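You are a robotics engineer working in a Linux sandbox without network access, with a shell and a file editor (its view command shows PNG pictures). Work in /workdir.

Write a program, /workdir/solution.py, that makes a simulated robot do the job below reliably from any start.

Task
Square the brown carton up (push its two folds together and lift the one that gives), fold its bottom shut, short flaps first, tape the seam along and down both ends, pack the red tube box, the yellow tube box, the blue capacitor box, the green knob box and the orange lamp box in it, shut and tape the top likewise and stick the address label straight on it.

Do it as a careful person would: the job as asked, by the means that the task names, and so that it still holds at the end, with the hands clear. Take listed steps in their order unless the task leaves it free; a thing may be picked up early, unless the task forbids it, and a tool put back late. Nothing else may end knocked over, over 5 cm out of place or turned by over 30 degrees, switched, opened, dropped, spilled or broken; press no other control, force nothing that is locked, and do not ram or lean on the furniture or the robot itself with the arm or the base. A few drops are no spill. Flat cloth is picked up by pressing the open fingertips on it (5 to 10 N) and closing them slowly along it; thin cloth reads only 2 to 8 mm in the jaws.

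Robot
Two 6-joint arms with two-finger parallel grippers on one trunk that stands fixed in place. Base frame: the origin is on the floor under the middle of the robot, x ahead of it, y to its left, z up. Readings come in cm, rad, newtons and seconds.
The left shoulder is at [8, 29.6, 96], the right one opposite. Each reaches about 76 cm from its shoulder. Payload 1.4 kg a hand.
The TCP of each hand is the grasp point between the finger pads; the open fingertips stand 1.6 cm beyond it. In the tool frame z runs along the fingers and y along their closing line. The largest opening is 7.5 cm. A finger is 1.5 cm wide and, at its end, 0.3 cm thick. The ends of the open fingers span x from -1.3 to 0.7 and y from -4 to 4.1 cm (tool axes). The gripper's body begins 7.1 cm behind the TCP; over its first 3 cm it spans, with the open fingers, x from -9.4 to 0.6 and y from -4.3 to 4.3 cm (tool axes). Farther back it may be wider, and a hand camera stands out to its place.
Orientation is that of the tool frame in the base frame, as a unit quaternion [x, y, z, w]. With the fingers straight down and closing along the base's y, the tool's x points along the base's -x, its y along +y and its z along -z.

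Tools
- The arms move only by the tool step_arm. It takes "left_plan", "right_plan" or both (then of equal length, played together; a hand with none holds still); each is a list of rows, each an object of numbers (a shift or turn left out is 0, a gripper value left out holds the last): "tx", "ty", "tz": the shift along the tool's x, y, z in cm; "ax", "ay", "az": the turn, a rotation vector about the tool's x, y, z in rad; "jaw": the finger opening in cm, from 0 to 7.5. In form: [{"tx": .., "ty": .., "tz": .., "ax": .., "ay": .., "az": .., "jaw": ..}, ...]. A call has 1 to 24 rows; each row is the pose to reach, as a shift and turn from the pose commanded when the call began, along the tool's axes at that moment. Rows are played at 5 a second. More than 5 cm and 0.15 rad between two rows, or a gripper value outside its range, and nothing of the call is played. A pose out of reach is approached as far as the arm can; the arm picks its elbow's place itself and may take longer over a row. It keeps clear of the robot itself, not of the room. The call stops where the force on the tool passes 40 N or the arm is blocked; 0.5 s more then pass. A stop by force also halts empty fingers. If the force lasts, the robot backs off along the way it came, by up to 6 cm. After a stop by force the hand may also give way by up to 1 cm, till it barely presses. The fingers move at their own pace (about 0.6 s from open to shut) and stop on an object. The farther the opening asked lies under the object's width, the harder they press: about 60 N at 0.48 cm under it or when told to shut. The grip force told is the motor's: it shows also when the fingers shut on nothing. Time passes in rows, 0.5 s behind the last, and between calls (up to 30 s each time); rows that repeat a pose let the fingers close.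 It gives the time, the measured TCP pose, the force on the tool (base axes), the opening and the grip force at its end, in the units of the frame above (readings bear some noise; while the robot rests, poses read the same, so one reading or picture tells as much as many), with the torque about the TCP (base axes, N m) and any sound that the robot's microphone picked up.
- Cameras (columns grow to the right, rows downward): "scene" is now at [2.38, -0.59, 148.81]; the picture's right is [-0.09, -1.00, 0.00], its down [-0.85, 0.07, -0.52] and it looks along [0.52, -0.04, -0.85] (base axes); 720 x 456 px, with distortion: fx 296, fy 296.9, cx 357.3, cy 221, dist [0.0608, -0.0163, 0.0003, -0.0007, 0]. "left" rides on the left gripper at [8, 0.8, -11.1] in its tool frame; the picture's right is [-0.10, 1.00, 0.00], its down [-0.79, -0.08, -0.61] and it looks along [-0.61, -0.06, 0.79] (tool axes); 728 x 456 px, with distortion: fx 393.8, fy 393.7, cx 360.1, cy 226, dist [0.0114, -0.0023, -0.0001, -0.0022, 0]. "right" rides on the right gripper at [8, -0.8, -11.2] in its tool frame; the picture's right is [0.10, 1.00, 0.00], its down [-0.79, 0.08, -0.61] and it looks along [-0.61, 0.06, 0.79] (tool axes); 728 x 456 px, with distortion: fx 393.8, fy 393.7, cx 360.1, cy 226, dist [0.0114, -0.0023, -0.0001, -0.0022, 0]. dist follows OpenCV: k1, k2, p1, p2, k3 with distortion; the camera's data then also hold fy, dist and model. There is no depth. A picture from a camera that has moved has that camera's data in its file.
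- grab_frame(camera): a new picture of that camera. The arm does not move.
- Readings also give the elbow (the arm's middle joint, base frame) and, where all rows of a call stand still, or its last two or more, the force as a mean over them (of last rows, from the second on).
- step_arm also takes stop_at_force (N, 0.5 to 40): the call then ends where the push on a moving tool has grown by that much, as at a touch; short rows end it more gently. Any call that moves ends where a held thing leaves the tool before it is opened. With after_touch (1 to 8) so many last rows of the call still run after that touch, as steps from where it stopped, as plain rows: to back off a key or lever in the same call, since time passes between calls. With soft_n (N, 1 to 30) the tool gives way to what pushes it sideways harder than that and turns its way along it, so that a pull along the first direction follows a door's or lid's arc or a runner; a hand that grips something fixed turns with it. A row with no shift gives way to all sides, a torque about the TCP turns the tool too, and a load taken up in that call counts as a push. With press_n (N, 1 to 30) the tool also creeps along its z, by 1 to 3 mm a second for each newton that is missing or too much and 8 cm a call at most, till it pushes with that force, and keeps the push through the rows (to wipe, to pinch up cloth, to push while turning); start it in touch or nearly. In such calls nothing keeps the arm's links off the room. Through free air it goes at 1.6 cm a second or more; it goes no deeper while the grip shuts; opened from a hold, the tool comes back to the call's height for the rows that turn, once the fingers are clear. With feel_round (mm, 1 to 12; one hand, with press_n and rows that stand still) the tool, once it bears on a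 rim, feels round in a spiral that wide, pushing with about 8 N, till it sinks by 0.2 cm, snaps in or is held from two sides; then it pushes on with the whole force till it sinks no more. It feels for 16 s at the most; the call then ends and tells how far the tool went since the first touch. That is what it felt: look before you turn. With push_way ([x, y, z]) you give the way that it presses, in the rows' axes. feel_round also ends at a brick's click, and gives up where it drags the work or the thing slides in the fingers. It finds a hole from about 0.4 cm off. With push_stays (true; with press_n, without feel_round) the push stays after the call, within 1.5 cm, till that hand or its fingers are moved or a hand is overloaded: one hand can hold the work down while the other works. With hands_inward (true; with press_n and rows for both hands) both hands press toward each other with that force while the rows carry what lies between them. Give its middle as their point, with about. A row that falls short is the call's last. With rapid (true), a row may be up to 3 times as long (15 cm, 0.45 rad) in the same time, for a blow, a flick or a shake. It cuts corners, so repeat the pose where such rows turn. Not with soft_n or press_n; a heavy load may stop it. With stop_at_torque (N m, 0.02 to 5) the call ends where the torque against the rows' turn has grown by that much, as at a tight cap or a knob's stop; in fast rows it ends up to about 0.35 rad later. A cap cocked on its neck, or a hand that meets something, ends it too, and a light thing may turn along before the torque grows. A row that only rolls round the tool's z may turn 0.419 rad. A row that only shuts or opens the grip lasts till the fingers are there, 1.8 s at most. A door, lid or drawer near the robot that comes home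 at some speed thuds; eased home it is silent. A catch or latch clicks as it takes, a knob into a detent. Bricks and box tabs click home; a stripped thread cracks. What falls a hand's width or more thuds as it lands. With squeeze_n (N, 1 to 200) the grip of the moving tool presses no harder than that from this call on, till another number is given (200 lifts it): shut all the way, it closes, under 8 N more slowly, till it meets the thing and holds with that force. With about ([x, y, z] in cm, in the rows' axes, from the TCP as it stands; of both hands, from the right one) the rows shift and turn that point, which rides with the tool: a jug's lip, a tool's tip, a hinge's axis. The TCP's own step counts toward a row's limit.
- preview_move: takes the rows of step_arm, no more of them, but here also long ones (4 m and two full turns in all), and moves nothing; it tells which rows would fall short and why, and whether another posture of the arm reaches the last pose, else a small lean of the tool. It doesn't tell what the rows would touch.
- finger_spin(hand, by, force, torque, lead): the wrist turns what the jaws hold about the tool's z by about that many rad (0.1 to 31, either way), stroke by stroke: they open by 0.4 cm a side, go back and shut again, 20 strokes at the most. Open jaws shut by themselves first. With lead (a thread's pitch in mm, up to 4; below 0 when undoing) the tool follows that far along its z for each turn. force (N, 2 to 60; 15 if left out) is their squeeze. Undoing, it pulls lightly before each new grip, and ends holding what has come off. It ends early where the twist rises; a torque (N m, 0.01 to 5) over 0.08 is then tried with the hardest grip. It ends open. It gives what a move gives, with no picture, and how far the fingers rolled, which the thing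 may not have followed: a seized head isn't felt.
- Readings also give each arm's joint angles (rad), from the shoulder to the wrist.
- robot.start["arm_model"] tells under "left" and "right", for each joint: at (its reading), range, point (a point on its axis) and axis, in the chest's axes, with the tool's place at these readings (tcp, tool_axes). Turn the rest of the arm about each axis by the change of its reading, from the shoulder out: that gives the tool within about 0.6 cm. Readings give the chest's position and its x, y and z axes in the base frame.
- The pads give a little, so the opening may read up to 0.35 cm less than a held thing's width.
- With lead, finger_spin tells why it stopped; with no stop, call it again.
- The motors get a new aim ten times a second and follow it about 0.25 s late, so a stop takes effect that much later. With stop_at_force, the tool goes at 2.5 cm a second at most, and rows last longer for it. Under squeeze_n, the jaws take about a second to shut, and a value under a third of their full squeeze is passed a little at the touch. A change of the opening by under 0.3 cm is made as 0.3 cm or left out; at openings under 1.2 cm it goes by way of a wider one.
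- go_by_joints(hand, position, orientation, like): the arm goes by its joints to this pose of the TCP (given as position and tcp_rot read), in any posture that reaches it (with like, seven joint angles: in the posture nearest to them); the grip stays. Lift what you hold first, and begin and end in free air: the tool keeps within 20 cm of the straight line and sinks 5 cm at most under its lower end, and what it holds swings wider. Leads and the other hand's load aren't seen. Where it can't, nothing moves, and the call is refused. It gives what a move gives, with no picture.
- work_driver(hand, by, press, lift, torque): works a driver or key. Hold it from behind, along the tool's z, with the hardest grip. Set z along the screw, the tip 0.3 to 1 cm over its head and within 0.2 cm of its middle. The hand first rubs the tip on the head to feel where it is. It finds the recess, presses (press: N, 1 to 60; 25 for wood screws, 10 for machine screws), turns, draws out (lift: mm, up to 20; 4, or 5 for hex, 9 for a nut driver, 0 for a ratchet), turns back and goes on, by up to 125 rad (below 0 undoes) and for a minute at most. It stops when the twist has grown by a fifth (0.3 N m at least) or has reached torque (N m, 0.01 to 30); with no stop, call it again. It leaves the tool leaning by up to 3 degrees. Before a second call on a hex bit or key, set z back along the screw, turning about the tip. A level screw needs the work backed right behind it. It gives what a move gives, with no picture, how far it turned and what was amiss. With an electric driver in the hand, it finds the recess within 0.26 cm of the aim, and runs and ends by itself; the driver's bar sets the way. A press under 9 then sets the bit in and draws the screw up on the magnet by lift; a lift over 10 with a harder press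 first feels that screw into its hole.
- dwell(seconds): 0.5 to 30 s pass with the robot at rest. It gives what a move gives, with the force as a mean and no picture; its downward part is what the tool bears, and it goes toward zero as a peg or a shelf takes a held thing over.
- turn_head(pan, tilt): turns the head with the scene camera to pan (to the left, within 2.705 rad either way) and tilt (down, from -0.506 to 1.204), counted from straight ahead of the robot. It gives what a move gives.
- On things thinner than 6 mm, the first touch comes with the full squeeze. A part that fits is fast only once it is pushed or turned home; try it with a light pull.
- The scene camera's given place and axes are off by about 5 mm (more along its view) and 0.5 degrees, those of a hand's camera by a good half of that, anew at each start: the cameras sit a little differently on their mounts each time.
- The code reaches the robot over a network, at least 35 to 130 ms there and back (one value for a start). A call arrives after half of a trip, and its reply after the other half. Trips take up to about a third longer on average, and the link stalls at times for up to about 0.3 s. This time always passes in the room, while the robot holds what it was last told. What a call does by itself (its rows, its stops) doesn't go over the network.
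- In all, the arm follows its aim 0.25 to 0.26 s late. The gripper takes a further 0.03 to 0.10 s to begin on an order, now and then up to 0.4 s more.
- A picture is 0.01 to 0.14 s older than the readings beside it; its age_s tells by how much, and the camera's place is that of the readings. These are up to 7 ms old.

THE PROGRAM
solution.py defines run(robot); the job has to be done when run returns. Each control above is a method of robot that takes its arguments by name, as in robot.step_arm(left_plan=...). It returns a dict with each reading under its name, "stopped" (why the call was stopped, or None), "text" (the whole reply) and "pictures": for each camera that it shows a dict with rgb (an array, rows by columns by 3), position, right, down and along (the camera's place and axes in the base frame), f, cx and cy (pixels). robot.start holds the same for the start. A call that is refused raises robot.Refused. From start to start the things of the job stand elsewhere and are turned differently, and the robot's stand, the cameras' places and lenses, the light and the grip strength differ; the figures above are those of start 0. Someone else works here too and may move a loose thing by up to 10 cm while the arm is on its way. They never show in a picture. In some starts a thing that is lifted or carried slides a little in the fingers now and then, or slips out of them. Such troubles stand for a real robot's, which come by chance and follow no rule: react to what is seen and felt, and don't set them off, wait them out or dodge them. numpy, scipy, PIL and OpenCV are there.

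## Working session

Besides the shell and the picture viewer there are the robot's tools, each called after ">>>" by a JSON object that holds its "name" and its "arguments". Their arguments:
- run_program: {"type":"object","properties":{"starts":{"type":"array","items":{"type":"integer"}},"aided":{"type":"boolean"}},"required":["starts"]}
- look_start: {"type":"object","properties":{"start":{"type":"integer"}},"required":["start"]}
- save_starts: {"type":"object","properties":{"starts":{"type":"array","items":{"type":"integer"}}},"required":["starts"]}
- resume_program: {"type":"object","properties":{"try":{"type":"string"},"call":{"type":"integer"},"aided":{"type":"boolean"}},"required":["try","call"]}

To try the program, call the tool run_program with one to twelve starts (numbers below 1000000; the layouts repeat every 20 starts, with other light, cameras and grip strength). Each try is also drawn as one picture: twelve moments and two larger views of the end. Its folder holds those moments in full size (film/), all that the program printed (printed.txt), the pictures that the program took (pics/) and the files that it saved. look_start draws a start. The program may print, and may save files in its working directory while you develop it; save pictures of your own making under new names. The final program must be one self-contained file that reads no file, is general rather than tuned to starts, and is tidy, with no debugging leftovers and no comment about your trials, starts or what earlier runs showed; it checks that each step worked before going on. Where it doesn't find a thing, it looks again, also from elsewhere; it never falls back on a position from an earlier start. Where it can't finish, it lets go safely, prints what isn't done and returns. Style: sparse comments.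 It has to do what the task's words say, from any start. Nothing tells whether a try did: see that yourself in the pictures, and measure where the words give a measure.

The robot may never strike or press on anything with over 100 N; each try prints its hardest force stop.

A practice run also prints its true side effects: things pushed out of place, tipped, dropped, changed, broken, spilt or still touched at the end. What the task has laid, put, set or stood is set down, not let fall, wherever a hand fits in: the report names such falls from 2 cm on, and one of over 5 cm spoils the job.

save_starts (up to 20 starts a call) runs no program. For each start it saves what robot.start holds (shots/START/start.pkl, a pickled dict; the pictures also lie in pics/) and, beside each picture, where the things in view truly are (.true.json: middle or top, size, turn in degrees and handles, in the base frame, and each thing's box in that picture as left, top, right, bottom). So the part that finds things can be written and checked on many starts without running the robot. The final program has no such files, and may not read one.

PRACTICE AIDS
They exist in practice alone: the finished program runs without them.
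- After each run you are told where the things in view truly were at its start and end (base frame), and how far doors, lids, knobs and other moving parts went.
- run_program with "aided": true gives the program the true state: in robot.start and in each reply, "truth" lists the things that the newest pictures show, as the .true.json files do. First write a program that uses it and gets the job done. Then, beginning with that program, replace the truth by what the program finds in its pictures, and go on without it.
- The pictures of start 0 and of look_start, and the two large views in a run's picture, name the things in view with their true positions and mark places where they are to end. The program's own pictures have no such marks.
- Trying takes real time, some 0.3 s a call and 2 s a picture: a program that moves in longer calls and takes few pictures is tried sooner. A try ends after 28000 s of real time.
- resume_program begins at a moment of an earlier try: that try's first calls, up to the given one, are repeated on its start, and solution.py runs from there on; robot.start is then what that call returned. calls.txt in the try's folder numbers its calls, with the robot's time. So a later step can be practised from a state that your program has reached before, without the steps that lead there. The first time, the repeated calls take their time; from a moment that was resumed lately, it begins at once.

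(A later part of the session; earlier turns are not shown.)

View /workdir/runs/076_start13/film.png

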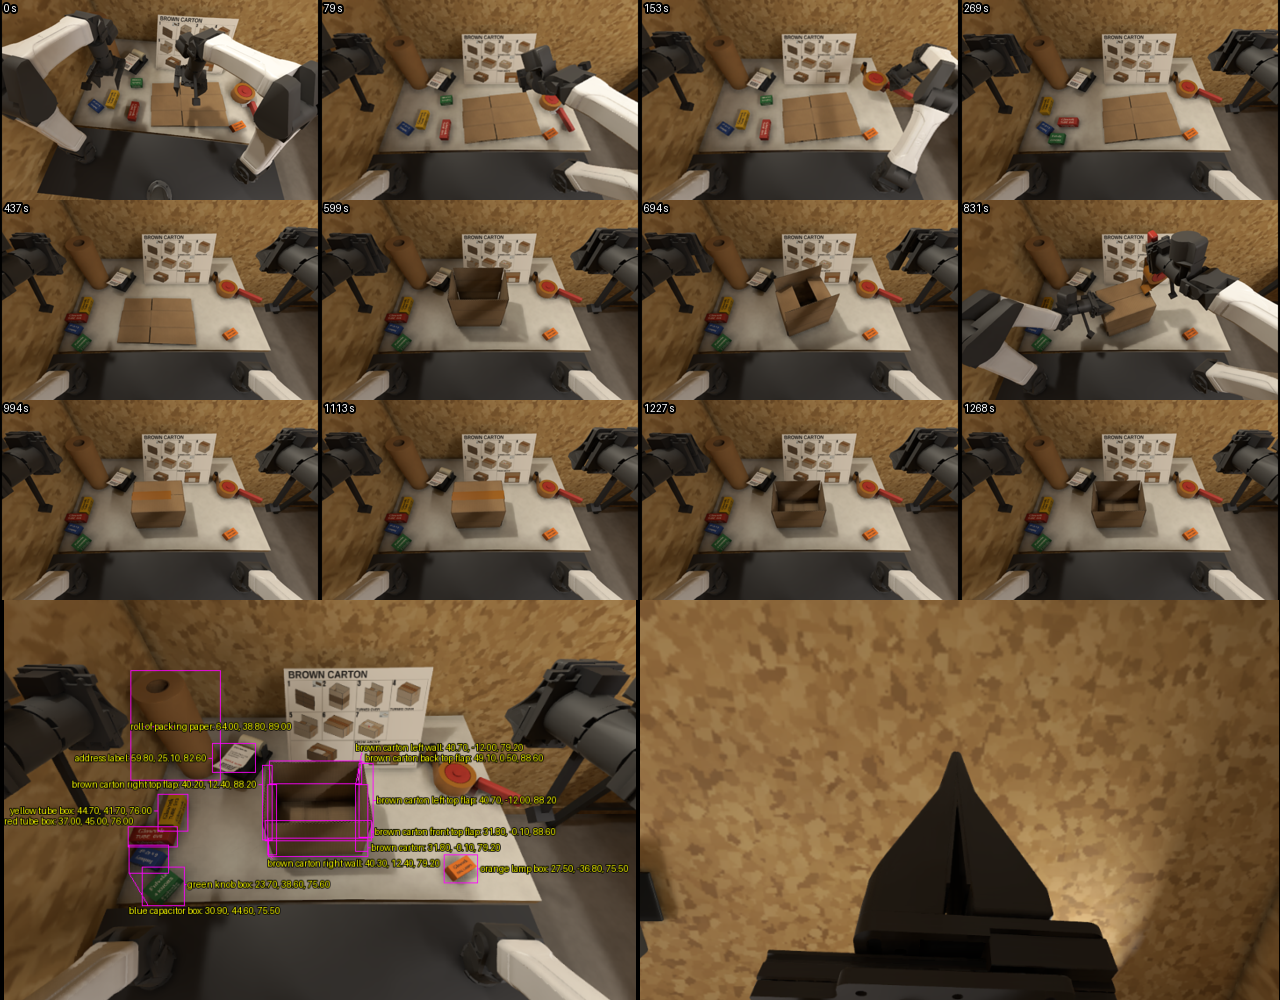

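```bash
cd /workdir && wc -l src/*.py && cat src/a_geom.py src/b_arm.py
```

```text
  123 src/a_geom.py
  290 src/b_arm.py
  397 src/c_sight.py
  926 src/d_job.py
   14 src/e_run.py
 1750 total
import copy
from contextlib import suppress
from dataclasses import dataclass, replace
from itertools import product

import cv2
import numpy as np
from scipy.ndimage import map_coordinates
from scipy.optimize import least_squares
from scipy.spatial.transform import Rotation

X, Y, Z = np.eye(3)
DOWN = np.diag([-1.0, 1.0, -1.0])
TIP = 1.6
TABLE = 74.0


class Failed(Exception):
    pass


def vec(*v):
    return np.array(v, float)


def unit(v):
    return np.asarray(v, float) / np.linalg.norm(v)


def turn(v):
    return Rotation.from_rotvec(v).as_matrix()


def rotvec(R):
    return Rotation.from_matrix(R).as_rotvec()


def rx(deg):
    c, s = np.cos(np.radians(deg)), np.sin(np.radians(deg))
    return np.array([[1, 0, 0], [0, c, -s], [0, s, c]])


def ry(deg):
    c, s = np.cos(np.radians(deg)), np.sin(np.radians(deg))
    return np.array([[c, 0, s], [0, 1, 0], [-s, 0, c]])


def rz(deg):
    c, s = np.cos(np.radians(deg)), np.sin(np.radians(deg))
    return np.array([[c, -s, 0], [s, c, 0], [0, 0, 1]])


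def axes(z, x=None, y=None):
    """Frame with this z and the nearest x or y."""
    z = unit(z)
    if x is not None:
        y = unit(np.cross(z, x))
    x = unit(np.cross(y, z))
    return np.column_stack([x, np.cross(z, x), z])


def wrap(deg, period=360):
    return (deg + period / 2) % period - period / 2


def tip(point, R):
    """Tool pose that puts the fingertips at a point."""
    return np.asarray(point, float) - TIP * R[:, 2], R


def compose(a, b):
    return a[0] + a[1] @ b[0], a[1] @ b[1]


def inverse(pose):
    return -pose[1].T @ pose[0], pose[1].T


def raised(pose, cm):
    return pose[0] + cm * Z, pose[1]


def blend(a, b, share):
    return a[0] + (b[0] - a[0]) * share, turn(rotvec(b[1] @ a[1].T) * share) @ a[1]


def heading(R):
    return np.degrees(np.arctan2(R[1, 0], R[0, 0]))


def block(x, y, yaw, half_x, half_y, height=0):
    """An upright block on the table: centre, axes and half sizes."""
    return vec(x, y, TABLE + height / 2), rz(yaw), vec(half_x, half_y, height / 2)


def apart(a, b):
    """Gap between two blocks, seen from above."""
    (P, R, h), (Q, S, k) = a, b
    ways = np.vstack([unit(v * vec(1, 1, 0)) for v in (R[:, 0], R[:, 1], S[:, 0], S[:, 1])])
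    return (np.abs(ways @ (P - Q)) - np.abs(ways @ R) @ h - np.abs(ways @ S) @ k).max()


def cuboid(xs, ys, zs):
    return np.array([[x, y, z] for x in xs for y in ys for z in zs], float)


def cylinder(x, y, radius, zs):
    return np.array([[x + radius * np.cos(a), y + radius * np.sin(a), z] for a in np.arange(24) * np.pi / 12 for z in zs])


def placed(pose, points):
    return pose[0] + points @ pose[1].T


def around(pose, points):
    """The block round some points of a pose's frame."""
    low, high = points.min(0), points.max(0)
    return placed(pose, (low + high) / 2), pose[1], (high - low) / 2


def steps(a, b, n):
    """n values from a (left out) to b."""
    return list(np.linspace(a, b, n + 1)[1:])


# ---------------------------------------------------------------- arms

UPPER, FORE, BEND, WRIST = 26.4, 25.225, 0.2404, 7.38
HAND = vec(4.4, 0, 16.68)
LIMITS = np.array([[-2.58, 3.01], [-1.53, 2.05], [0.45, 3.05], [-1.535, 1.535], [0.04, 3.10], [-2.059, 2.059]])
SPARE = 0.035
FRICTION = np.radians([0.38, 1.35, 1.0, 1.15, 1.25, 1.15])
DROOP = np.radians([0, -0.15, -0.2, 0, 0, 0])
STIFFNESS = vec(80, 80, 80, 10, 10, 10)
FINGER = np.array([[-0.3, 0.2, 0.9, 0.8], [-1.3, 0.4, -1.3, 1.6], [-1.5, 0.6, -4, 1.9], [-4.8, 0.6, -4.5, 1.9]])
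PALM = np.array([[x, y, -8, 2.4] for x in (-1.4, -7.4) for y in (-2.4, 2.4)] + [[-4.4, 0, -12, 3.3], [-4.4, 0, -15, 3.3]]
                + [[9, 0, -12.3, 2.3], [5, 0, -13, 1.4], [1.5, 0, -13, 1.4]])
HOME = vec(0, -0.6, 1.9, 0.6, 1.57, 0)


class Arm:
    """Joint angles are as read; poses are true ones, that is, corrected by offset and bias."""

    def __init__(self, side):
        self.side = side
        self.sign = -1 if side == 'left' else 1
        self.base = vec(6, -30 * self.sign, 96)
        self.offset, self.bias = np.zeros(6), np.zeros(3)
        self.trim = np.zeros(6)
        self.way = np.zeros(6)
        self.load = self.weight = self.cargo = None
        self.busy = False
        self.held = np.zeros((0, 4))

    def chain(self, q):
        s, d = self.sign, np.degrees(q)
        R1 = rz(s * d[0])
        shoulder = self.base + 2 * R1[:, 0]
        elbow = shoulder + UPPER * R1 @ ry(d[1])[:, 2]
        pitch = elbow + FORE * R1 @ ry(d[1] + d[2] - np.degrees(BEND))[:, 2]
        R4 = R1 @ ry(d[1] + d[2] + d[3])
        wrist = pitch + WRIST * R4[:, 2]
        R = R4 @ rx(s * (d[4] - 90)) @ rz(s * d[5])
        points = np.array([self.base, shoulder, elbow, pitch, wrist, wrist])
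        spins = np.array([s * Z, R1[:, 1], R1[:, 1], R1[:, 1], s * R4[:, 0], s * R[:, 2]])
        return wrist + R @ HAND, R, points, spins

    def pose(self, q=None):
        P, R = self.chain((self.q if q is None else q) + self.offset)[:2]
        return P + self.bias, R

    def solve(self, P, R):
        """Joints for a pose and their least distance from a limit (negative: out of reach)."""
        s = self.sign
        w = P - R @ HAND - self.base - self.bias
        yaw = np.arctan2(w[1], w[0])
        M = rz(-np.degrees(yaw)) @ R
        lean = np.arctan2(M[0, 2], M[2, 2])
        r, h = np.hypot(w[0], w[1]) - 2 - WRIST * np.sin(lean), w[2] - WRIST * np.cos(lean)
        c = (r * r + h * h - UPPER ** 2 - FORE ** 2) / (2 * UPPER * FORE)
        bend = np.arccos(np.clip(c, -1, 1))
        q2 = np.arctan2(r, h) - np.arctan2(FORE * np.sin(bend), UPPER + FORE * np.cos(bend))
        q4 = wrap(lean - q2 - bend - BEND, 2 * np.pi)
        q = vec(s * yaw, q2, bend + BEND, q4, np.pi / 2 - s * np.arcsin(np.clip(M[1, 2], -1, 1)),
                s * np.arctan2(M[1, 0], M[1, 1])) - self.offset
        return q, min((q - LIMITS[:, 0]).min(), (LIMITS[:, 1] - q).min()) - max(0, c - 1)

    def joints(self, P, R):
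        """Joints for a pose; at a limit the fingertips keep their place and the hand leans a little."""
        q, room = self.solve(P, R)
        if room > SPARE:
            return q

        def miss(q):
            P1, R1 = self.pose(q)
            return np.r_[P1 - P + TIP * (R1 - R)[:, 2], 3 * rotvec(R1 @ R.T)]
        low, high = LIMITS[:, 0] + SPARE, LIMITS[:, 1] - SPARE
        fit = least_squares(miss, np.clip(q, low + 1e-6, high - 1e-6), bounds=(low, high), ftol=1e-4)
        if np.linalg.norm(fit.fun) > 0.6:
            raise Failed(f'the {self.side} hand cannot reach {np.round(P)}')
        return fit.x

    def balls(self, q):
        """Centres and radii of balls that cover the arm and what it holds."""
        P, R, (_, _, elbow, pitch, wrist, _), spins = self.chain(q + self.offset)
        fingers = [FINGER * vec(1, s, 1, 1) + vec(0, s * self.width / 2, 0, 0) for s in (-1, 1)]
        hand = np.vstack(fingers + [PALM, self.held])
        knee = pitch + turn(BEND * spins[2]) @ (elbow - pitch)
        motor = -self.sign * spins[4]
        links = np.vstack([elbow, np.linspace(knee, pitch, 6), (pitch + wrist) / 2 + 3 * motor, np.linspace(wrist, wrist + 6 * motor, 3)])
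        return np.vstack([P + hand[:, :3] @ R.T, links]) + self.bias, np.r_[hand[:, 3], [6.2] * 2, [4.5] * 5, [3.6] * 4]

    def hand(self, swing, lean, roll=0):
        """Leans the fingers forward, swings them inward and rolls them, mirrored for the two arms."""
        return rz(self.sign * swing) @ ry(-lean) @ rz(self.sign * roll) @ DOWN

    def yielding(self, q, force, point):
        """How far the joints give while the tool exerts a force at a point of its own frame."""
        P, R, points, spins = self.chain(q + self.offset)
        return (np.cross(P + R @ point - points, force) * spins).sum(1) / 100 / STIFFNESS

    def command(self, q):
        """Motor aim that brings the joints to q against friction and load."""
        step = q - self.goal
        self.way = np.where(np.abs(step) > 5e-4, np.sign(step), self.way)
        self.goal = q
        aim = q + FRICTION * self.way + DROOP + self.trim
        for load in (self.load, self.weight):
            if load is not None:
                aim = aim + self.yielding(q, *load)
        return np.clip(aim, LIMITS[:, 0] - vec(0, 0, 0.1, 0, 0, 0), LIMITS[:, 1])

    def read(self, reply):
        k = self.side + '_'
        self.q = np.delete(reply[k + 'joint angles'], 2)
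        self.force = np.array(reply[k + 'contact_force'])
        self.width = reply[k + 'grip_width']

    def rest(self):
        self.aim, self.goal = self.q.copy(), self.q.copy()
        self.way, self.trim = np.zeros(6), np.zeros(6)

    @property
    def target(self):
        return self.pose(self.goal)

    @property
    def tip(self):
        P, R = self.pose()
        return P + TIP * R[:, 2]


class Body:
    def __init__(self, robot):
        self.robot = robot
        self.left, self.right = self.arms = Arm('left'), Arm('right')
        self.room = {'platform': (vec(0, 0, 80), np.eye(3), vec(17.5, 43.5, 6.3)),
                     'mast': (vec(-3, 0, 125), np.eye(3), vec(4, 4, 40)),
                     'table': (vec(60, 0, TABLE - 10), np.eye(3), vec(50, 70, 10))}
        self.heard = ''
        self.note(robot.start)
        for arm in self.arms:
            arm.rest()

    def note(self, reply):
        for arm in self.arms:
            arm.read(reply)
        self.heard += ''.join(line for line in reply['text'].splitlines() if line.startswith('heard'))
        return reply

    def drive(self, aims, jaws=None, **options):
        """Plays lists of motor aims."""
        n = max(map(len, aims.values()))
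        rows = {arm: [arm.aim] for arm in aims}
        for k in range(n):
            ends = {arm: (rows[arm][-1], a[min(k, len(a) - 1)]) for arm, a in aims.items()}
            parts = 1
            for arm, (a, b) in ends.items():
                (P0, R0), (P1, R1) = arm.chain(a)[:2], arm.chain(b)[:2]
                parts = max(parts, int(np.linalg.norm(P1 - P0) / 4.7) + 1,
                            int(np.linalg.norm(rotvec(R0.T @ R1)) / 0.143) + 1)
            for arm, (a, b) in ends.items():
                rows[arm] += steps(a, b, parts)
        for first in range(1, len(next(iter(rows.values()))), 24):
            plans = {}
            for arm, qs in rows.items():
                start = inverse(arm.chain(arm.aim)[:2])
                plan = plans[arm.side + '_plan'] = []
                for q in qs[first:first + 24]:
                    P, R = compose(start, arm.chain(q)[:2])
                    plan.append(dict(zip(('tx', 'ty', 'tz', 'ax', 'ay', 'az'), np.r_[P, rotvec(R)].tolist())))
                    if jaws and arm in jaws:
                        plan[-1]['jaw'] = float(jaws[arm])
                    arm.aim = q
            stopped = self.note(self.robot.step_arm(**plans, **options))['stopped']
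            if stopped:
                for arm in self.arms:
                    arm.rest()
                raise Failed(stopped)

    def track(self, frames, jaws=None, at=vec(0, 0, TIP), **options):
        """Plays one frame a row; a frame gives for each arm a pose and the force to exert at a tool point."""
        joints = [{arm: arm.joints(*pose) for arm, (pose, _) in frame.items()} for frame in frames]
        aims = {arm: [] for arm in frames[0]}
        for frame, qs in zip(frames, joints):
            for arm, (_, force) in frame.items():
                arm.load = None if force is None else (force, at)
                aims[arm].append(arm.command(qs[arm]))
        self.drive(aims, jaws, **options)

    def glide(self, goals, speed=2.0, jaws=None, **options):
        """Straight lines to poses, at about speed cm a row and without any force."""
        starts = {arm: arm.target for arm in goals}
        n = 1 + int(max(max(np.linalg.norm(goals[arm][0] - P) / speed,
                            np.linalg.norm(rotvec(goals[arm][1] @ R.T)) / min(0.12, 0.06 * speed))
                        for arm, (P, R) in starts.items()))
        self.track([{arm: (blend(starts[arm], goals[arm], s), None) for arm in goals} for s in steps(0, 1, n)],
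                   jaws, **options)

    def move(self, arm, *poses, **options):
        for pose in poses:
            self.glide({arm: pose}, **options)

    def shift(self, arm, by, **options):
        P, R = arm.target
        self.glide({arm: (P + by, R)}, **options)

    def press(self, forces, rows=5, at=vec(0, 0, TIP)):
        """Changes the forces that the hands exert where they stand."""
        old = {arm: arm.load[0] if arm.load else np.zeros(3) for arm in forces}
        self.track([{arm: (arm.target, old[arm] + (force - old[arm]) * s) for arm, force in forces.items()}
                    for s in steps(0, 1, rows)], at=at)

    def settle(self, *arms, rounds=2):
        """Removes what is left of the joints' lag, in free air."""
        for _ in range(rounds):
            aims = {}
            for arm in arms:
                miss = arm.goal - arm.q
                off = np.abs(miss) > np.radians([0.08, 0.12, 0.12, 0.25, 0.3, 0.6])
                if off.any():
                    arm.trim = arm.trim + miss * off * np.where(miss * arm.way < 0, 0.5, 1)
                    arm.way = np.where(off, np.sign(miss), arm.way)
                    aims[arm] = [arm.command(arm.goal)]
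            if aims:
                self.drive(aims)

    def jaws(self, openings, **options):
        self.drive({arm: [arm.aim] for arm in openings}, openings, **options)

    def wait(self, seconds):
        self.note(self.robot.dwell(seconds=seconds))

    def gauge(self, arm, without=()):
        """A function that tells how far the arm is from everything else at given joints."""
        centres, frames, halves = map(np.array, zip(*(v for k, v in self.room.items() if k not in without)))
        other = self.left if arm is self.right else self.right
        others, sizes = other.balls(other.goal)

        def clearance(q):
            points, radii = arm.balls(q)
            d = np.abs((points - centres[:, None]) @ frames) - halves[:, None]
            to_blocks = np.linalg.norm(np.maximum(d, 0), axis=2) + np.minimum(d.max(2), 0)
            to_other = np.linalg.norm(points - others[:, None], axis=2) - sizes[:, None]
            return (np.vstack([to_blocks, to_other]) - radii).min()
        return clearance

    def route(self, arm, goal):
        """Joint angles along a clear way to the goal."""
        clearance, start = self.gauge(arm), arm.goal
        first, last = clearance(start), clearance(goal)

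        def line(a, b):
            return steps(a, b, int(np.abs(b - a) @ vec(12, 11, 9, 7, 6, 5)) + 1)

        def clear(q):
            return clearance(q) > min(3, first - 0.3 + slope * np.abs(q - start).sum(), last - 0.3 + slope * np.abs(q - goal).sum())

        rng = np.random.default_rng(0)
        for spread, slope in ((0, 3), (0.15, 3), (0.3, 3), (0, 1.5), (0.15, 1.5), (0.3, 1.5), (0.5, 1.5), (0.5, 0.7), (0.8, 0.7)):
            ways = []
            for k in range(150 if spread else 1):
                vias = np.array([start, goal] if k % 2 else [(start + goal) / 2])
                vias += spread * rng.normal(size=vias.shape) * vec(0.6, 0.7, 0.8, 1, 1, 1) * (k % 3 > 0)
                vias += min(2 * spread, 1) * rng.random() ** 2 * (HOME - vias) * vec(0, 1, 1, 1, 1, 0)
                vias = np.clip(vias, LIMITS[:, 0] + 0.12, LIMITS[:, 1] - 0.12)
                stops = [start, *vias, goal]
                if all(map(clear, vias)):
                    ways.append([q for a, b in zip(stops, stops[1:]) for q in line(a, b)])
            for way in sorted(ways, key=len):
                if all(map(clear, way[1::3] + way[2::3] + way[::3])):
                    return way
        raise Failed(f'no clear way for the {arm.side} arm')

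    def travel(self, arm, goal, jaw=None):
        """Takes an arm to a pose or to joint angles, round whatever is in the way."""
        goal = arm.joints(*goal) if isinstance(goal, tuple) else goal
        arm.trim, arm.load = np.zeros(6), None
        if jaw is not None and jaw < arm.width - 0.3:
            self.jaws({arm: jaw})
        if np.abs(goal - arm.goal).max() > 1e-3:
            self.drive({arm: [arm.command(q) for q in self.route(arm, goal)]})
            self.realign(arm)
        if jaw is not None and jaw > arm.width + 0.3:
            self.jaws({arm: jaw})

    def realign(self, arm):
        """In free air, sets the commanded pose absolutely where a stop has left it in doubt."""
        if np.linalg.norm(arm.pose()[0] - arm.target[0]) > 1 or np.abs(arm.q - arm.goal).max() > 0.05:
            P, R = arm.chain(arm.aim)[:2]
            with suppress(self.robot.Refused):
                self.note(self.robot.go_by_joints(hand=arm.side, position=P.tolist(), like=np.insert(arm.aim, 2, 0).tolist(),
                                                  orientation=Rotation.from_matrix(R).as_quat().tolist()))
```

```bash
cd /workdir && cat src/c_sight.py
```

```text
# ---------------------------------------------------------------- things

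LONG, SHORT, FLAP = 12.2, 8.6, 8.5
MIDDLE = {'flat': 74.5, 'lying': 82.7, 'inverted': 87.6, 'upright': 79.4}
FOLDS = 11.8, -28.8
BOXES = {'red': vec(10, 4, 4), 'yellow': vec(10, 4, 4), 'blue': vec(7, 4.5, 3), 'green': vec(7, 5, 3.2), 'orange': vec(6.5, 3.5, 3)}
TABLE_HALF = vec(33.2, 52.3)

# What the hand's camera sees of the held gun: the two rims of the roll and two edges of the plate behind it.
RIM = np.array([rz(angle) @ X for angle in np.linspace(120, 240, 16)])
GUN_EDGES = np.array([3.75 * RIM + 2 * Z, 5.33 * RIM + 2 * Z, np.linspace((-7.5, -0.9, -3), (-7.5, 1.1, -3), 16),
                      np.linspace((-7.4, 1.28, -3), (-6.6, 1.28, -3), 16)])
GUN_NORMALS = np.array([RIM, RIM, [X] * 16, [Y] * 16])


@dataclass(frozen=True)
class Carton:
    """x runs across and y along the seam; flaps counts those that stand up; angle is that of the flat one's corners."""
    stance: str
    x: float
    y: float
    yaw: float
    flaps: int = 0
    angle: float = 2

    @property
    def base(self):
        return vec(self.x, self.y, TABLE), rz(self.yaw)

    @property
    def middle(self):
        return vec(self.x, self.y, MIDDLE[self.stance])

    @property
    def frame(self):
        """At the height of the upper hinges."""
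        return self.middle + 5.05 * Z, rz(self.yaw)

    @property
    def seam(self):
        """The frame of the side that is being shut, which faces the robot when the carton lies."""
        return compose((self.middle, rz(self.yaw) @ ry(-90 * (self.stance == 'lying'))), (5.05 * Z, np.eye(3)))

    @property
    def end(self):
        """The frame of the right end, at its upper edge."""
        return compose(self.frame, (-LONG * Y, rx(90)))

    @property
    def shape(self):
        top = self.frame[0][2] - TABLE
        if self.stance == 'flat':
            wall = cuboid([-13.3, 13.3], vec(-1, 1) * (FOLDS[0] + self.angle / 200), [0, 0.5])
            parts = [np.vstack([wall, wall - 17 * rx(-self.angle) @ Y])]
        elif self.stance == 'lying':
            parts = [cuboid([-13.5 if self.flaps else -5.1, 13.5], [-LONG, LONG], [0, 2 * SHORT])]
        else:
            parts = [cuboid([-SHORT, SHORT], [-LONG, LONG], [0, top + FLAP * (self.flaps == 4)])]
            parts += [cuboid([x], [-LONG, LONG], [top - 1, top + FLAP]) for x in (-SHORT, SHORT) if self.flaps == 2]
        return [('brown', part) for part in parts]

    @property
    def block(self):
        return around(self.base, np.vstack([part for _, part in self.shape]))

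    def at(self, point, R):
        return compose(self.frame, tip(point, R))

    def push(self, point, R, force):
        return self.at(point, R), rz(self.yaw) @ force

    def toward(self, other, share):
        x, y, yaw = vec(self.x, self.y, self.yaw) * (1 - share) + vec(other.x, other.y, other.yaw) * share
        return replace(self, x=x, y=y, yaw=yaw)

    def near(self, other, cm, degrees):
        return np.hypot(self.x - other.x, self.y - other.y) < cm and abs(self.yaw - other.yaw) < degrees


# Tinted convex parts, height of the origin, widest turn, and the least agreement that counts as seen.
THINGS = {
    'card': ([('pale', np.array([[x, y, z] for x, z in ((0, 0), (15.4, 26.6)) for y in (-21.2, 21.2)]))], 0, 40, 0.3),
    'table': ([('pale', cuboid(*zip(-TABLE_HALF, TABLE_HALF), [0]))], 0, 8, 0.2),
    'gun': ([('tape', cylinder(0, 0, 5.25, [-2.3, 2.45])), ('red', cylinder(0, 0, 3.55, [2.45])),
             ('red', cuboid([-19, -5.8], [-3.85, -1.75], [-1.3, 1.3]))], 2.9, 180, 0.33),
    'label': ([('bright', cuboid([-5.7, 5.7], [-3.8, 3.8], [0]))], 7.5, 90, 0.45),
    'carton': (Carton('flat', 0, 0, 0).shape, 0, 180, 0.4),
    'paper': ([('brown', cylinder(0, 0, 6.2, [0, 30]))], 0, 0, 0.15),
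    **{name: ([(name, cuboid(*zip(-size / 2, size / 2)))], size[2] / 2, 90, 0.35) for name, size in BOXES.items()}}


# ---------------------------------------------------------------- sight

CALIBRATION_POSES = np.array([[0.15, -0.38, 2.71, -0.28, 1.71, -1.86], [0.73, -0.15, 1.56, 1.25, 2.34, -1.25],
                              [0.35, -0.1, 1.6, 1.35, 1.57, 0.2], [-0.38, -0.57, 2.45, 0.78, 0.35, 1.18],
                              [-0.05, 0.26, 1.39, 1.02, 0.67, 1.64], [-0.45, -0.7, 2.21, 1.26, 0.35, 1.28]])
HANGING = vec(0.2, 0.2, 1.65, 1.29, 1.57, 0.2)
TINTS = {'red': (8, 25, 0.45), 'orange': (54, 12, 0.6), 'yellow': (80, 12, 0.65), 'green': (144, 35, 0.35),
         'blue': (243, 45, 0.28), 'brown': (55, 60, 0.22), 'tape': (55, 60, 0.53)}
PLATFORM, RAIL = cuboid([-10, 17.7], [-43.5, 43.5], [82, 86.3]), cuboid([-9.4, 0.6], [-5.3, 5.3], [-6, -10])
JAW = np.vstack([cuboid([-0.9, 0.5], [0, 0.5], [1.75]), cuboid([-8.7, 0.6], [0, 2.4], [-5.5, -7])])


def soft(x):
    return np.clip(0.5 + x / 2, 0, 1)


def white_of(rgb):
    colours = cv2.blur(rgb, (5, 5)).reshape(-1, 3)
    low, high = np.percentile(colours.min(1), [88, 96])
    return np.median(colours[(colours.min(1) >= low) & (colours.min(1) <= high)], 0)


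class Camera:
    def __init__(self, name, arm=None):
        self.name, self.arm = name, arm
        self.skew, self.white = np.zeros(6), None


class View:
    """A picture, whose camera's place follows the calibration."""

    def __init__(self, picture, camera):
        self.rgb, self.camera, self.arm = picture['rgb'], camera, camera.arm
        self.lens = np.array([[picture['f'], 0, picture['cx']], [0, picture['fy'], picture['cy']], [0, 0, 1]])
        self.dist = np.array(picture['dist'], float)
        U, _, V = np.linalg.svd(np.column_stack([picture['right'], picture['down'], picture['along']]))
        self.mount, self.play = (np.array(picture['position']), U @ V), np.zeros(6)
        if self.arm:
            self.q = self.arm.q
            self.mount = compose(inverse(self.arm.chain(self.q)[:2]), self.mount)
        self.clear, self.maps = np.ones(self.rgb.shape[:2], np.uint8), {}
        self.settle()

    def settle(self):
        self.pose = compose(self.mount, (self.camera.skew[:3], turn(self.camera.skew[3:])))
        if self.arm:
            self.pose = compose(self.arm.pose(self.q + self.play), self.pose)

    def rays(self, pixels):
        """Unit rays in the camera's own axes."""
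        flat = cv2.undistortPoints(np.reshape(pixels, (-1, 1, 2)).astype(float), self.lens, self.dist)[:, 0]
        rays = np.c_[flat, np.ones(len(flat))]
        return rays / np.linalg.norm(rays, axis=1, keepdims=True)

    def pixels(self, points):
        x, y, z = np.moveaxis((points - self.pose[0]) @ self.pose[1], -1, 0)
        x, y = np.clip(x / np.maximum(z, 0.1), -5, 5), np.clip(y / np.maximum(z, 0.1), -5, 5)
        k1, k2, p1, p2, k3 = self.dist
        r = np.minimum(x * x + y * y, 2.5)
        gain = 1 + r * (k1 + r * (k2 + r * k3))
        u, v = x * gain + 2 * p1 * x * y + p2 * (r + 2 * x * x), y * gain + 2 * p2 * x * y + p1 * (r + 2 * y * y)
        return np.stack([u, v], -1) * self.lens.diagonal()[:2] + self.lens[:2, 2]

    def cover(self, corners):
        """The pixels that a convex solid covers."""
        mask = np.zeros(self.clear.shape, np.uint8)
        between = np.linspace(corners, corners[:, None], 7).reshape(-1, 3)
        ahead = between[(between - self.pose[0]) @ self.pose[1][:, 2] > 1]
        if len(ahead):
            cv2.fillConvexPoly(mask, cv2.convexHull(self.pixels(ahead).round().astype(np.int32)), 1)
        return mask

    def without(self, *solids, within=None):
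        """The same view, blind to these solids and to all outside another."""
        view = copy.copy(self)
        view.clear = self.clear * (1 if within is None else self.cover(within))
        for corners in solids:
            view.clear *= 1 - self.cover(corners)
        return view

    def map(self, tint):
        """1 where the picture has this tint, 0 where it has not."""
        if tint not in self.maps:
            rgb = cv2.GaussianBlur(self.rgb.astype(np.float32), (0, 0), 0.7)
            r, g, b = np.moveaxis(np.log((rgb + 4) / (self.camera.white + 4)), -1, 0)
            strength, hue = np.hypot(r - g, g - b), np.degrees(np.arctan2(g - b, r - g))
            if tint == 'pale':
                share = soft((0.25 - strength) / 0.1) * soft((g + 1.1) / 0.2)
            elif tint == 'bright':
                share = soft((b + 0.4) / 0.4)
            elif tint == 'warm':
                share = r - g
            elif tint == 'ochre':
                share = (r - b) / 2
            elif tint == 'lit':
                share = soft(g / 2)
            else:
                middle, width, least = TINTS[tint]
                share = soft((strength / least - 1) / 0.4) * soft((1 - np.abs(wrap(hue - middle)) / width) / 0.3)
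            self.maps[tint] = share
        return self.maps[tint]

    def sample(self, tint, pixels):
        """The tint's share at these pixels, and whether they are in sight."""
        where = np.moveaxis(pixels[..., ::-1], -1, 0)
        return map_coordinates(self.map(tint), where, order=1), map_coordinates(self.clear, where, order=0)

    def outline(self, corners, count=48):
        """Points round a convex solid's silhouette, their outward normals in the picture, and its polygon."""
        pixels = self.pixels(corners).astype(np.float32)
        ring = cv2.convexHull(pixels, returnPoints=False)[:, 0]
        ring = np.r_[ring, ring[0]]
        sides, spans = np.diff(pixels[ring], axis=0), np.diff(corners[ring], axis=0)
        way = np.r_[0, np.linalg.norm(spans, axis=1).cumsum()]
        place = np.interp((np.arange(count) + 0.5) / count * way[-1], way, np.arange(len(ring)))
        k = np.minimum(place.astype(int), len(spans) - 1)
        normals = sides[k, ::-1] * vec(1, -1) / (np.linalg.norm(sides[k], axis=1, keepdims=True) + 1e-6)
        return corners[ring[k]] + (place - k)[:, None] * spans[k], normals, pixels[ring]

    def agreement(self, shape, pose, shifts=np.zeros((1, 3)), margin=0.5):
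        """How well a shape's outlines part their tints from the rest, for each shift of the pose: 1 at best."""
        outlines, contrasts = [(tint, *self.outline(placed(pose, corners))) for tint, corners in shape], []
        for tint, points, normals, own in outlines:
            across = normals * max(1.2, margin * self.lens[0, 0] / np.linalg.norm(points.mean(0) - self.pose[0]))
            free = np.ones(len(points), bool)
            for polygon in (polygon for same, _, _, polygon in outlines if same == tint and polygon is not own):
                free &= [cv2.pointPolygonTest(polygon, pixel, False) < 0 for pixel in (self.pixels(points) + across).tolist()]
            pixels = self.pixels(points[free] + shifts[:, None])
            (inner, outer), seen = self.sample(tint, np.array([pixels - across[free], pixels + across[free]]))
            contrasts.append((inner - outer) * seen.min(0))
        return np.hstack(contrasts).mean(1)

    def fit(self, shape, pose, reach, swing, step=1.2):
        """Shifts a pose in its xy plane by up to reach and turns it by up to swing; gives the best and its agreement."""
        radius = max(np.linalg.norm(corners[:, :2], axis=1).max() for _, corners in shape)
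        while step > 0.04:
            line = np.linspace(-reach, reach, 2 * int(np.ceil(reach / step)) + 1)
            shifts = cuboid(line, line, [0]) @ pose[1].T
            turns = np.linspace(-swing, swing, 2 * int(np.ceil(np.radians(swing) * radius / step)) + 1)
            scores = np.array([self.agreement(shape, (pose[0], pose[1] @ rz(a)), shifts, 0.8 * step) for a in turns])
            k, n = np.unravel_index(scores.argmax(), scores.shape)
            pose = pose[0] + shifts[n], pose[1] @ rz(turns[k])
            reach, swing, step = 1.2 * step, min(swing, np.degrees(1.2 * step / radius)), 0.4 * step
        return pose, self.agreement(shape, pose)[0]

    def taped(self, frame, ys):
        """For places along a frame's y, whether tape shows to both sides of it."""
        points = placed(frame, cuboid([-0.9, 0.9, -4.5, 4.5], ys, [0.2])).reshape(2, 2, -1, 3)
        tape, bare = self.sample('warm', self.pixels(points))[0]
        return tape.min(0) > bare.mean(0) + 0.03

    def features(self):
        grey = cv2.cvtColor(self.rgb, cv2.COLOR_RGB2GRAY)
        keys, marks = cv2.SIFT_create(1500, contrastThreshold=0.015, enable_precise_upscale=True).detectAndCompute(grey, None)
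        return self.rays([k.pt for k in keys]), np.sqrt(marks / marks.sum(1, keepdims=True))


def match(views):
    """Rays that two views have in common: the views' numbers and the rays in each."""
    found, rows = [view.features() for view in views], []
    for i, (rays, marks) in enumerate(found):
        for j, (other_rays, other_marks) in enumerate(found[:i]):
            likeness = marks @ other_marks.T
            second, first = np.sqrt(np.maximum(2 - 2 * np.sort(likeness, 1)[:, -2:].T, 0))
            best = likeness.argmax(1)
            good = np.flatnonzero((first < 0.75 * second) & (likeness.argmax(0)[best] == np.arange(len(best))))
            rows += [np.r_[i, j, rays[k], other_rays[best[k]]] for k in good if np.linalg.norm(rays[k] - other_rays[best[k]]) > 0.03]
    rows = np.array(rows)
    return rows[:, 0].astype(int), rows[:, 1].astype(int), rows[:, 2:5], rows[:, 5:]


def adjust(views, cameras):
    """Finds the joints' offsets and the cameras' skews at which matching rays meet; gives the points where they do."""
    i, j, a, b = match(views)
    unknowns = [(view.play, np.radians([0.1, 0.1, 0.1, 0.22, 0.22, 0.22])) for view in views if view.arm]
    for camera in cameras:
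        unknowns.append((camera.skew, np.repeat([0.3, 0.006], 3) * (0.6 if camera.arm else 1)))
        if camera.arm:
            unknowns += [(camera.arm.offset, np.radians([0.3, 0.3, 0.3, 3, 3, 3])), (camera.arm.bias, np.full(3, 0.25))]

    def rays(w):
        for values, spread in unknowns:
            values[:], w = w[:len(values)] * spread, w[len(values):]
        for arm in (camera.arm for camera in cameras if camera.arm):
            arm.bias += arm.chain(HANGING)[0] - arm.chain(HANGING + arm.offset)[0]
        for view in views:
            view.settle()
        places, frames = map(np.array, zip(*(view.pose for view in views)))
        return places[i], places[j] - places[i], np.einsum('nij,nj->ni', frames[i], a), np.einsum('nij,nj->ni', frames[j], b)

    def misses(w):
        _, base, u, v = rays(w)
        m, n = np.cross(base, u), np.cross(base, v)
        return (m * v).sum(1) / np.sqrt((m * m + n * n).sum(1))
    w, pair = np.zeros(sum(len(values) for values, _ in unknowns)), i * len(views) + j
    for scale in (0.05, 0.03, 0.02, 0.01, 0.005, 0.003, 0.002, 0.0015):
        miss = misses(w)
        slopes = np.column_stack([(misses(w + 1e-3 * e) - miss) / 1e-3 for e in np.eye(len(w))])
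        for _ in range(4):
            miss = misses(w)
            weight = 1 / (1 + (miss / scale) ** 2) ** 2
            weight = weight / (1 + np.bincount(pair, weight)[pair] / 30) / min(scale, 0.005) ** 2
            w = w - np.linalg.solve(slopes.T * weight @ slopes + np.eye(len(w)), slopes.T * weight @ miss + w)
    met = np.abs(misses(w)) < 0.002
    place, base, u, v = rays(w)
    normal = np.cross(u, v)
    square = (normal * normal).sum(1)
    return (place + u * ((np.cross(base, v) * normal).sum(1) / square)[:, None])[met & (square > 0.06)]


class Sight:
    def __init__(self, body):
        self.body = body
        self.cameras = {None: Camera('scene'), **{arm: Camera(arm.side, arm) for arm in body.arms}}
        self.poses, self.shapes = {}, {name: thing[0] for name, thing in THINGS.items()}

    def shoot(self, arm=None):
        """A new view from a hand, or from the head, blind to the robot's own parts."""
        body, camera = self.body, self.cameras[arm]
        view = View(body.robot.grab_frame(camera=camera.name)['pictures'][camera.name], camera)
        if arm:
            fingers = [(JAW + Y * arm.width / 2) * vec(1, s, 1) for s in (-1, 1)]
            return view.without(PLATFORM, *(placed(arm.pose(), part) for part in (RAIL, *fingers)))
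        for other in body.arms:
            for centre, radius in zip(*other.balls(other.q)):
                depth = (centre - view.pose[0]) @ view.pose[1][:, 2]
                if depth > 5:
                    cv2.circle(view.clear, view.pixels(centre).astype(int).tolist(), int(1.2 * radius * view.lens[0, 0] / depth), 0, -1)
        return view.without(PLATFORM)

    def sweep(self):
        """Views from the head, then from the hands on all sides."""
        body = self.body
        yield self.shoot()
        for arm in (arm for arm in body.arms if not arm.busy):
            for q in CALIBRATION_POSES:
                if body.gauge(arm)(q) > 0:
                    body.travel(arm, q, jaw=0)
                    yield self.shoot(arm)
            body.travel(arm, HOME)

    def calibrate(self):
        """Learns how the joints and cameras really stand; gives the views taken for it."""
        views = list(self.sweep())
        for camera in self.cameras.values():
            camera.white = np.median([white_of(view.rgb) for view in views if view.camera is camera], 0)
        adjust(views, self.cameras.values())
        return views

    def measure(self, name, view, reach=None):
        """A thing's pose and its agreement: within reach of where it was, or else anywhere on the table."""
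        shape, level, swing, _ = THINGS[name]
        table = self.poses.get('table')
        view = view.without(*(placed(pose, corners) for other, pose in self.poses.items()
                              if other not in (name, 'table', *BOXES) for _, corners in self.shapes[other]),
                            within=table and placed(table, cuboid(*zip(-TABLE_HALF - 3, TABLE_HALF + 3), [0, 9])))
        if reach:
            pose, step = self.poses[name], 1.2
        else:
            eye, along = view.pose[0], view.pose[1][:, 2]
            ahead = eye + along * (eye[2] - TABLE) / max(-along[2], 0.6)
            pose, reach, step = (vec(*ahead[:2], TABLE + level), rz(0)), 54, 1.4 if name in BOXES else 2
        if name == 'gun':
            pose, reach, step = view.fit(shape[:2], pose, reach, 0)[0], 1.2, 1.2
        return view.fit(shape, pose, reach, swing, step)

    def spot(self, name, views, reach=None):
        """Notes a thing's pose from the first view that shows it; tells whether one did."""
        for view in views:
            pose, score = self.measure(name, view, reach)
            if score > THINGS[name][3]:
                self.poses[name] = pose
                return True
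        return False

    def flat_carton(self, views):
        """Tells the carton's ends apart by the slots between its flaps."""
        poses = [self.poses['carton'], compose(self.poses['carton'], (sum(FOLDS) * Y, rz(180)))]
        lines = cuboid(np.r_[-12:-6, 7:13], np.arange(-6, -4, 0.2), [1.1]).reshape(12, -1, 3)
        light, seen = views[0].sample('lit', views[0].pixels(np.array([placed(pose, lines) for pose in poses])))
        P, R = poses[((light * seen).sum(1) / (seen.sum(1) + 1e-6)).min(1).argmin()]
        return Carton('flat', P[0], P[1], heading(R))

    def carton(self, view, guess, reach=6, swing=25):
        (P, R), score = view.fit(guess.shape, guess.base, reach, swing)
        return replace(guess, x=P[0], y=P[1], yaw=guess.yaw + wrap(heading(R) - guess.yaw)), score

    def gun_grip(self, arm, grip):
        """The grip as it is now: the gun can slide and pitch between the pads."""
        view, pivot = self.shoot(arm), compose(arm.pose(), (0 * Z, grip[1].T))
        rng, mean, spread = np.random.default_rng(0), np.zeros(4), np.diag([0.7, 0.3, 1, 0.1]) ** 2
        for margin in np.geomspace(0.35, 0.05, 9):
            tries = rng.multivariate_normal(mean, spread, 1500)
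            sides = GUN_EDGES - grip[0] + np.multiply.outer([-margin, margin], GUN_NORMALS)
            points = np.einsum('nij,sekj->sneki', turn(tries[:, 3:] * Y), sides) + tries[:, None, None, :3]
            pixels = view.pixels(placed(pivot, points))
            light, warmth = (4 * np.diff(view.sample(tint, pixels)[0], axis=0)[0].mean(-1) for tint in ('lit', 'ochre'))
            contrast = np.c_[light[:, 0], np.hypot(light, warmth)[:, 1:]]
            best = np.argsort(np.minimum(contrast, 0.5 + 0.2 * contrast).sum(1))[-60:]
            mean, spread = tries[best].mean(0), 1.5 * np.cov(tries[best].T)
        if contrast[best].mean(0).min() < 0.1 or mean[3] < -0.1:
            return grip
        back = turn(-mean[3] * Y)
        return grip[0] - back @ (mean[:3] * vec(1, 0, 1)), back @ grip[1]
```

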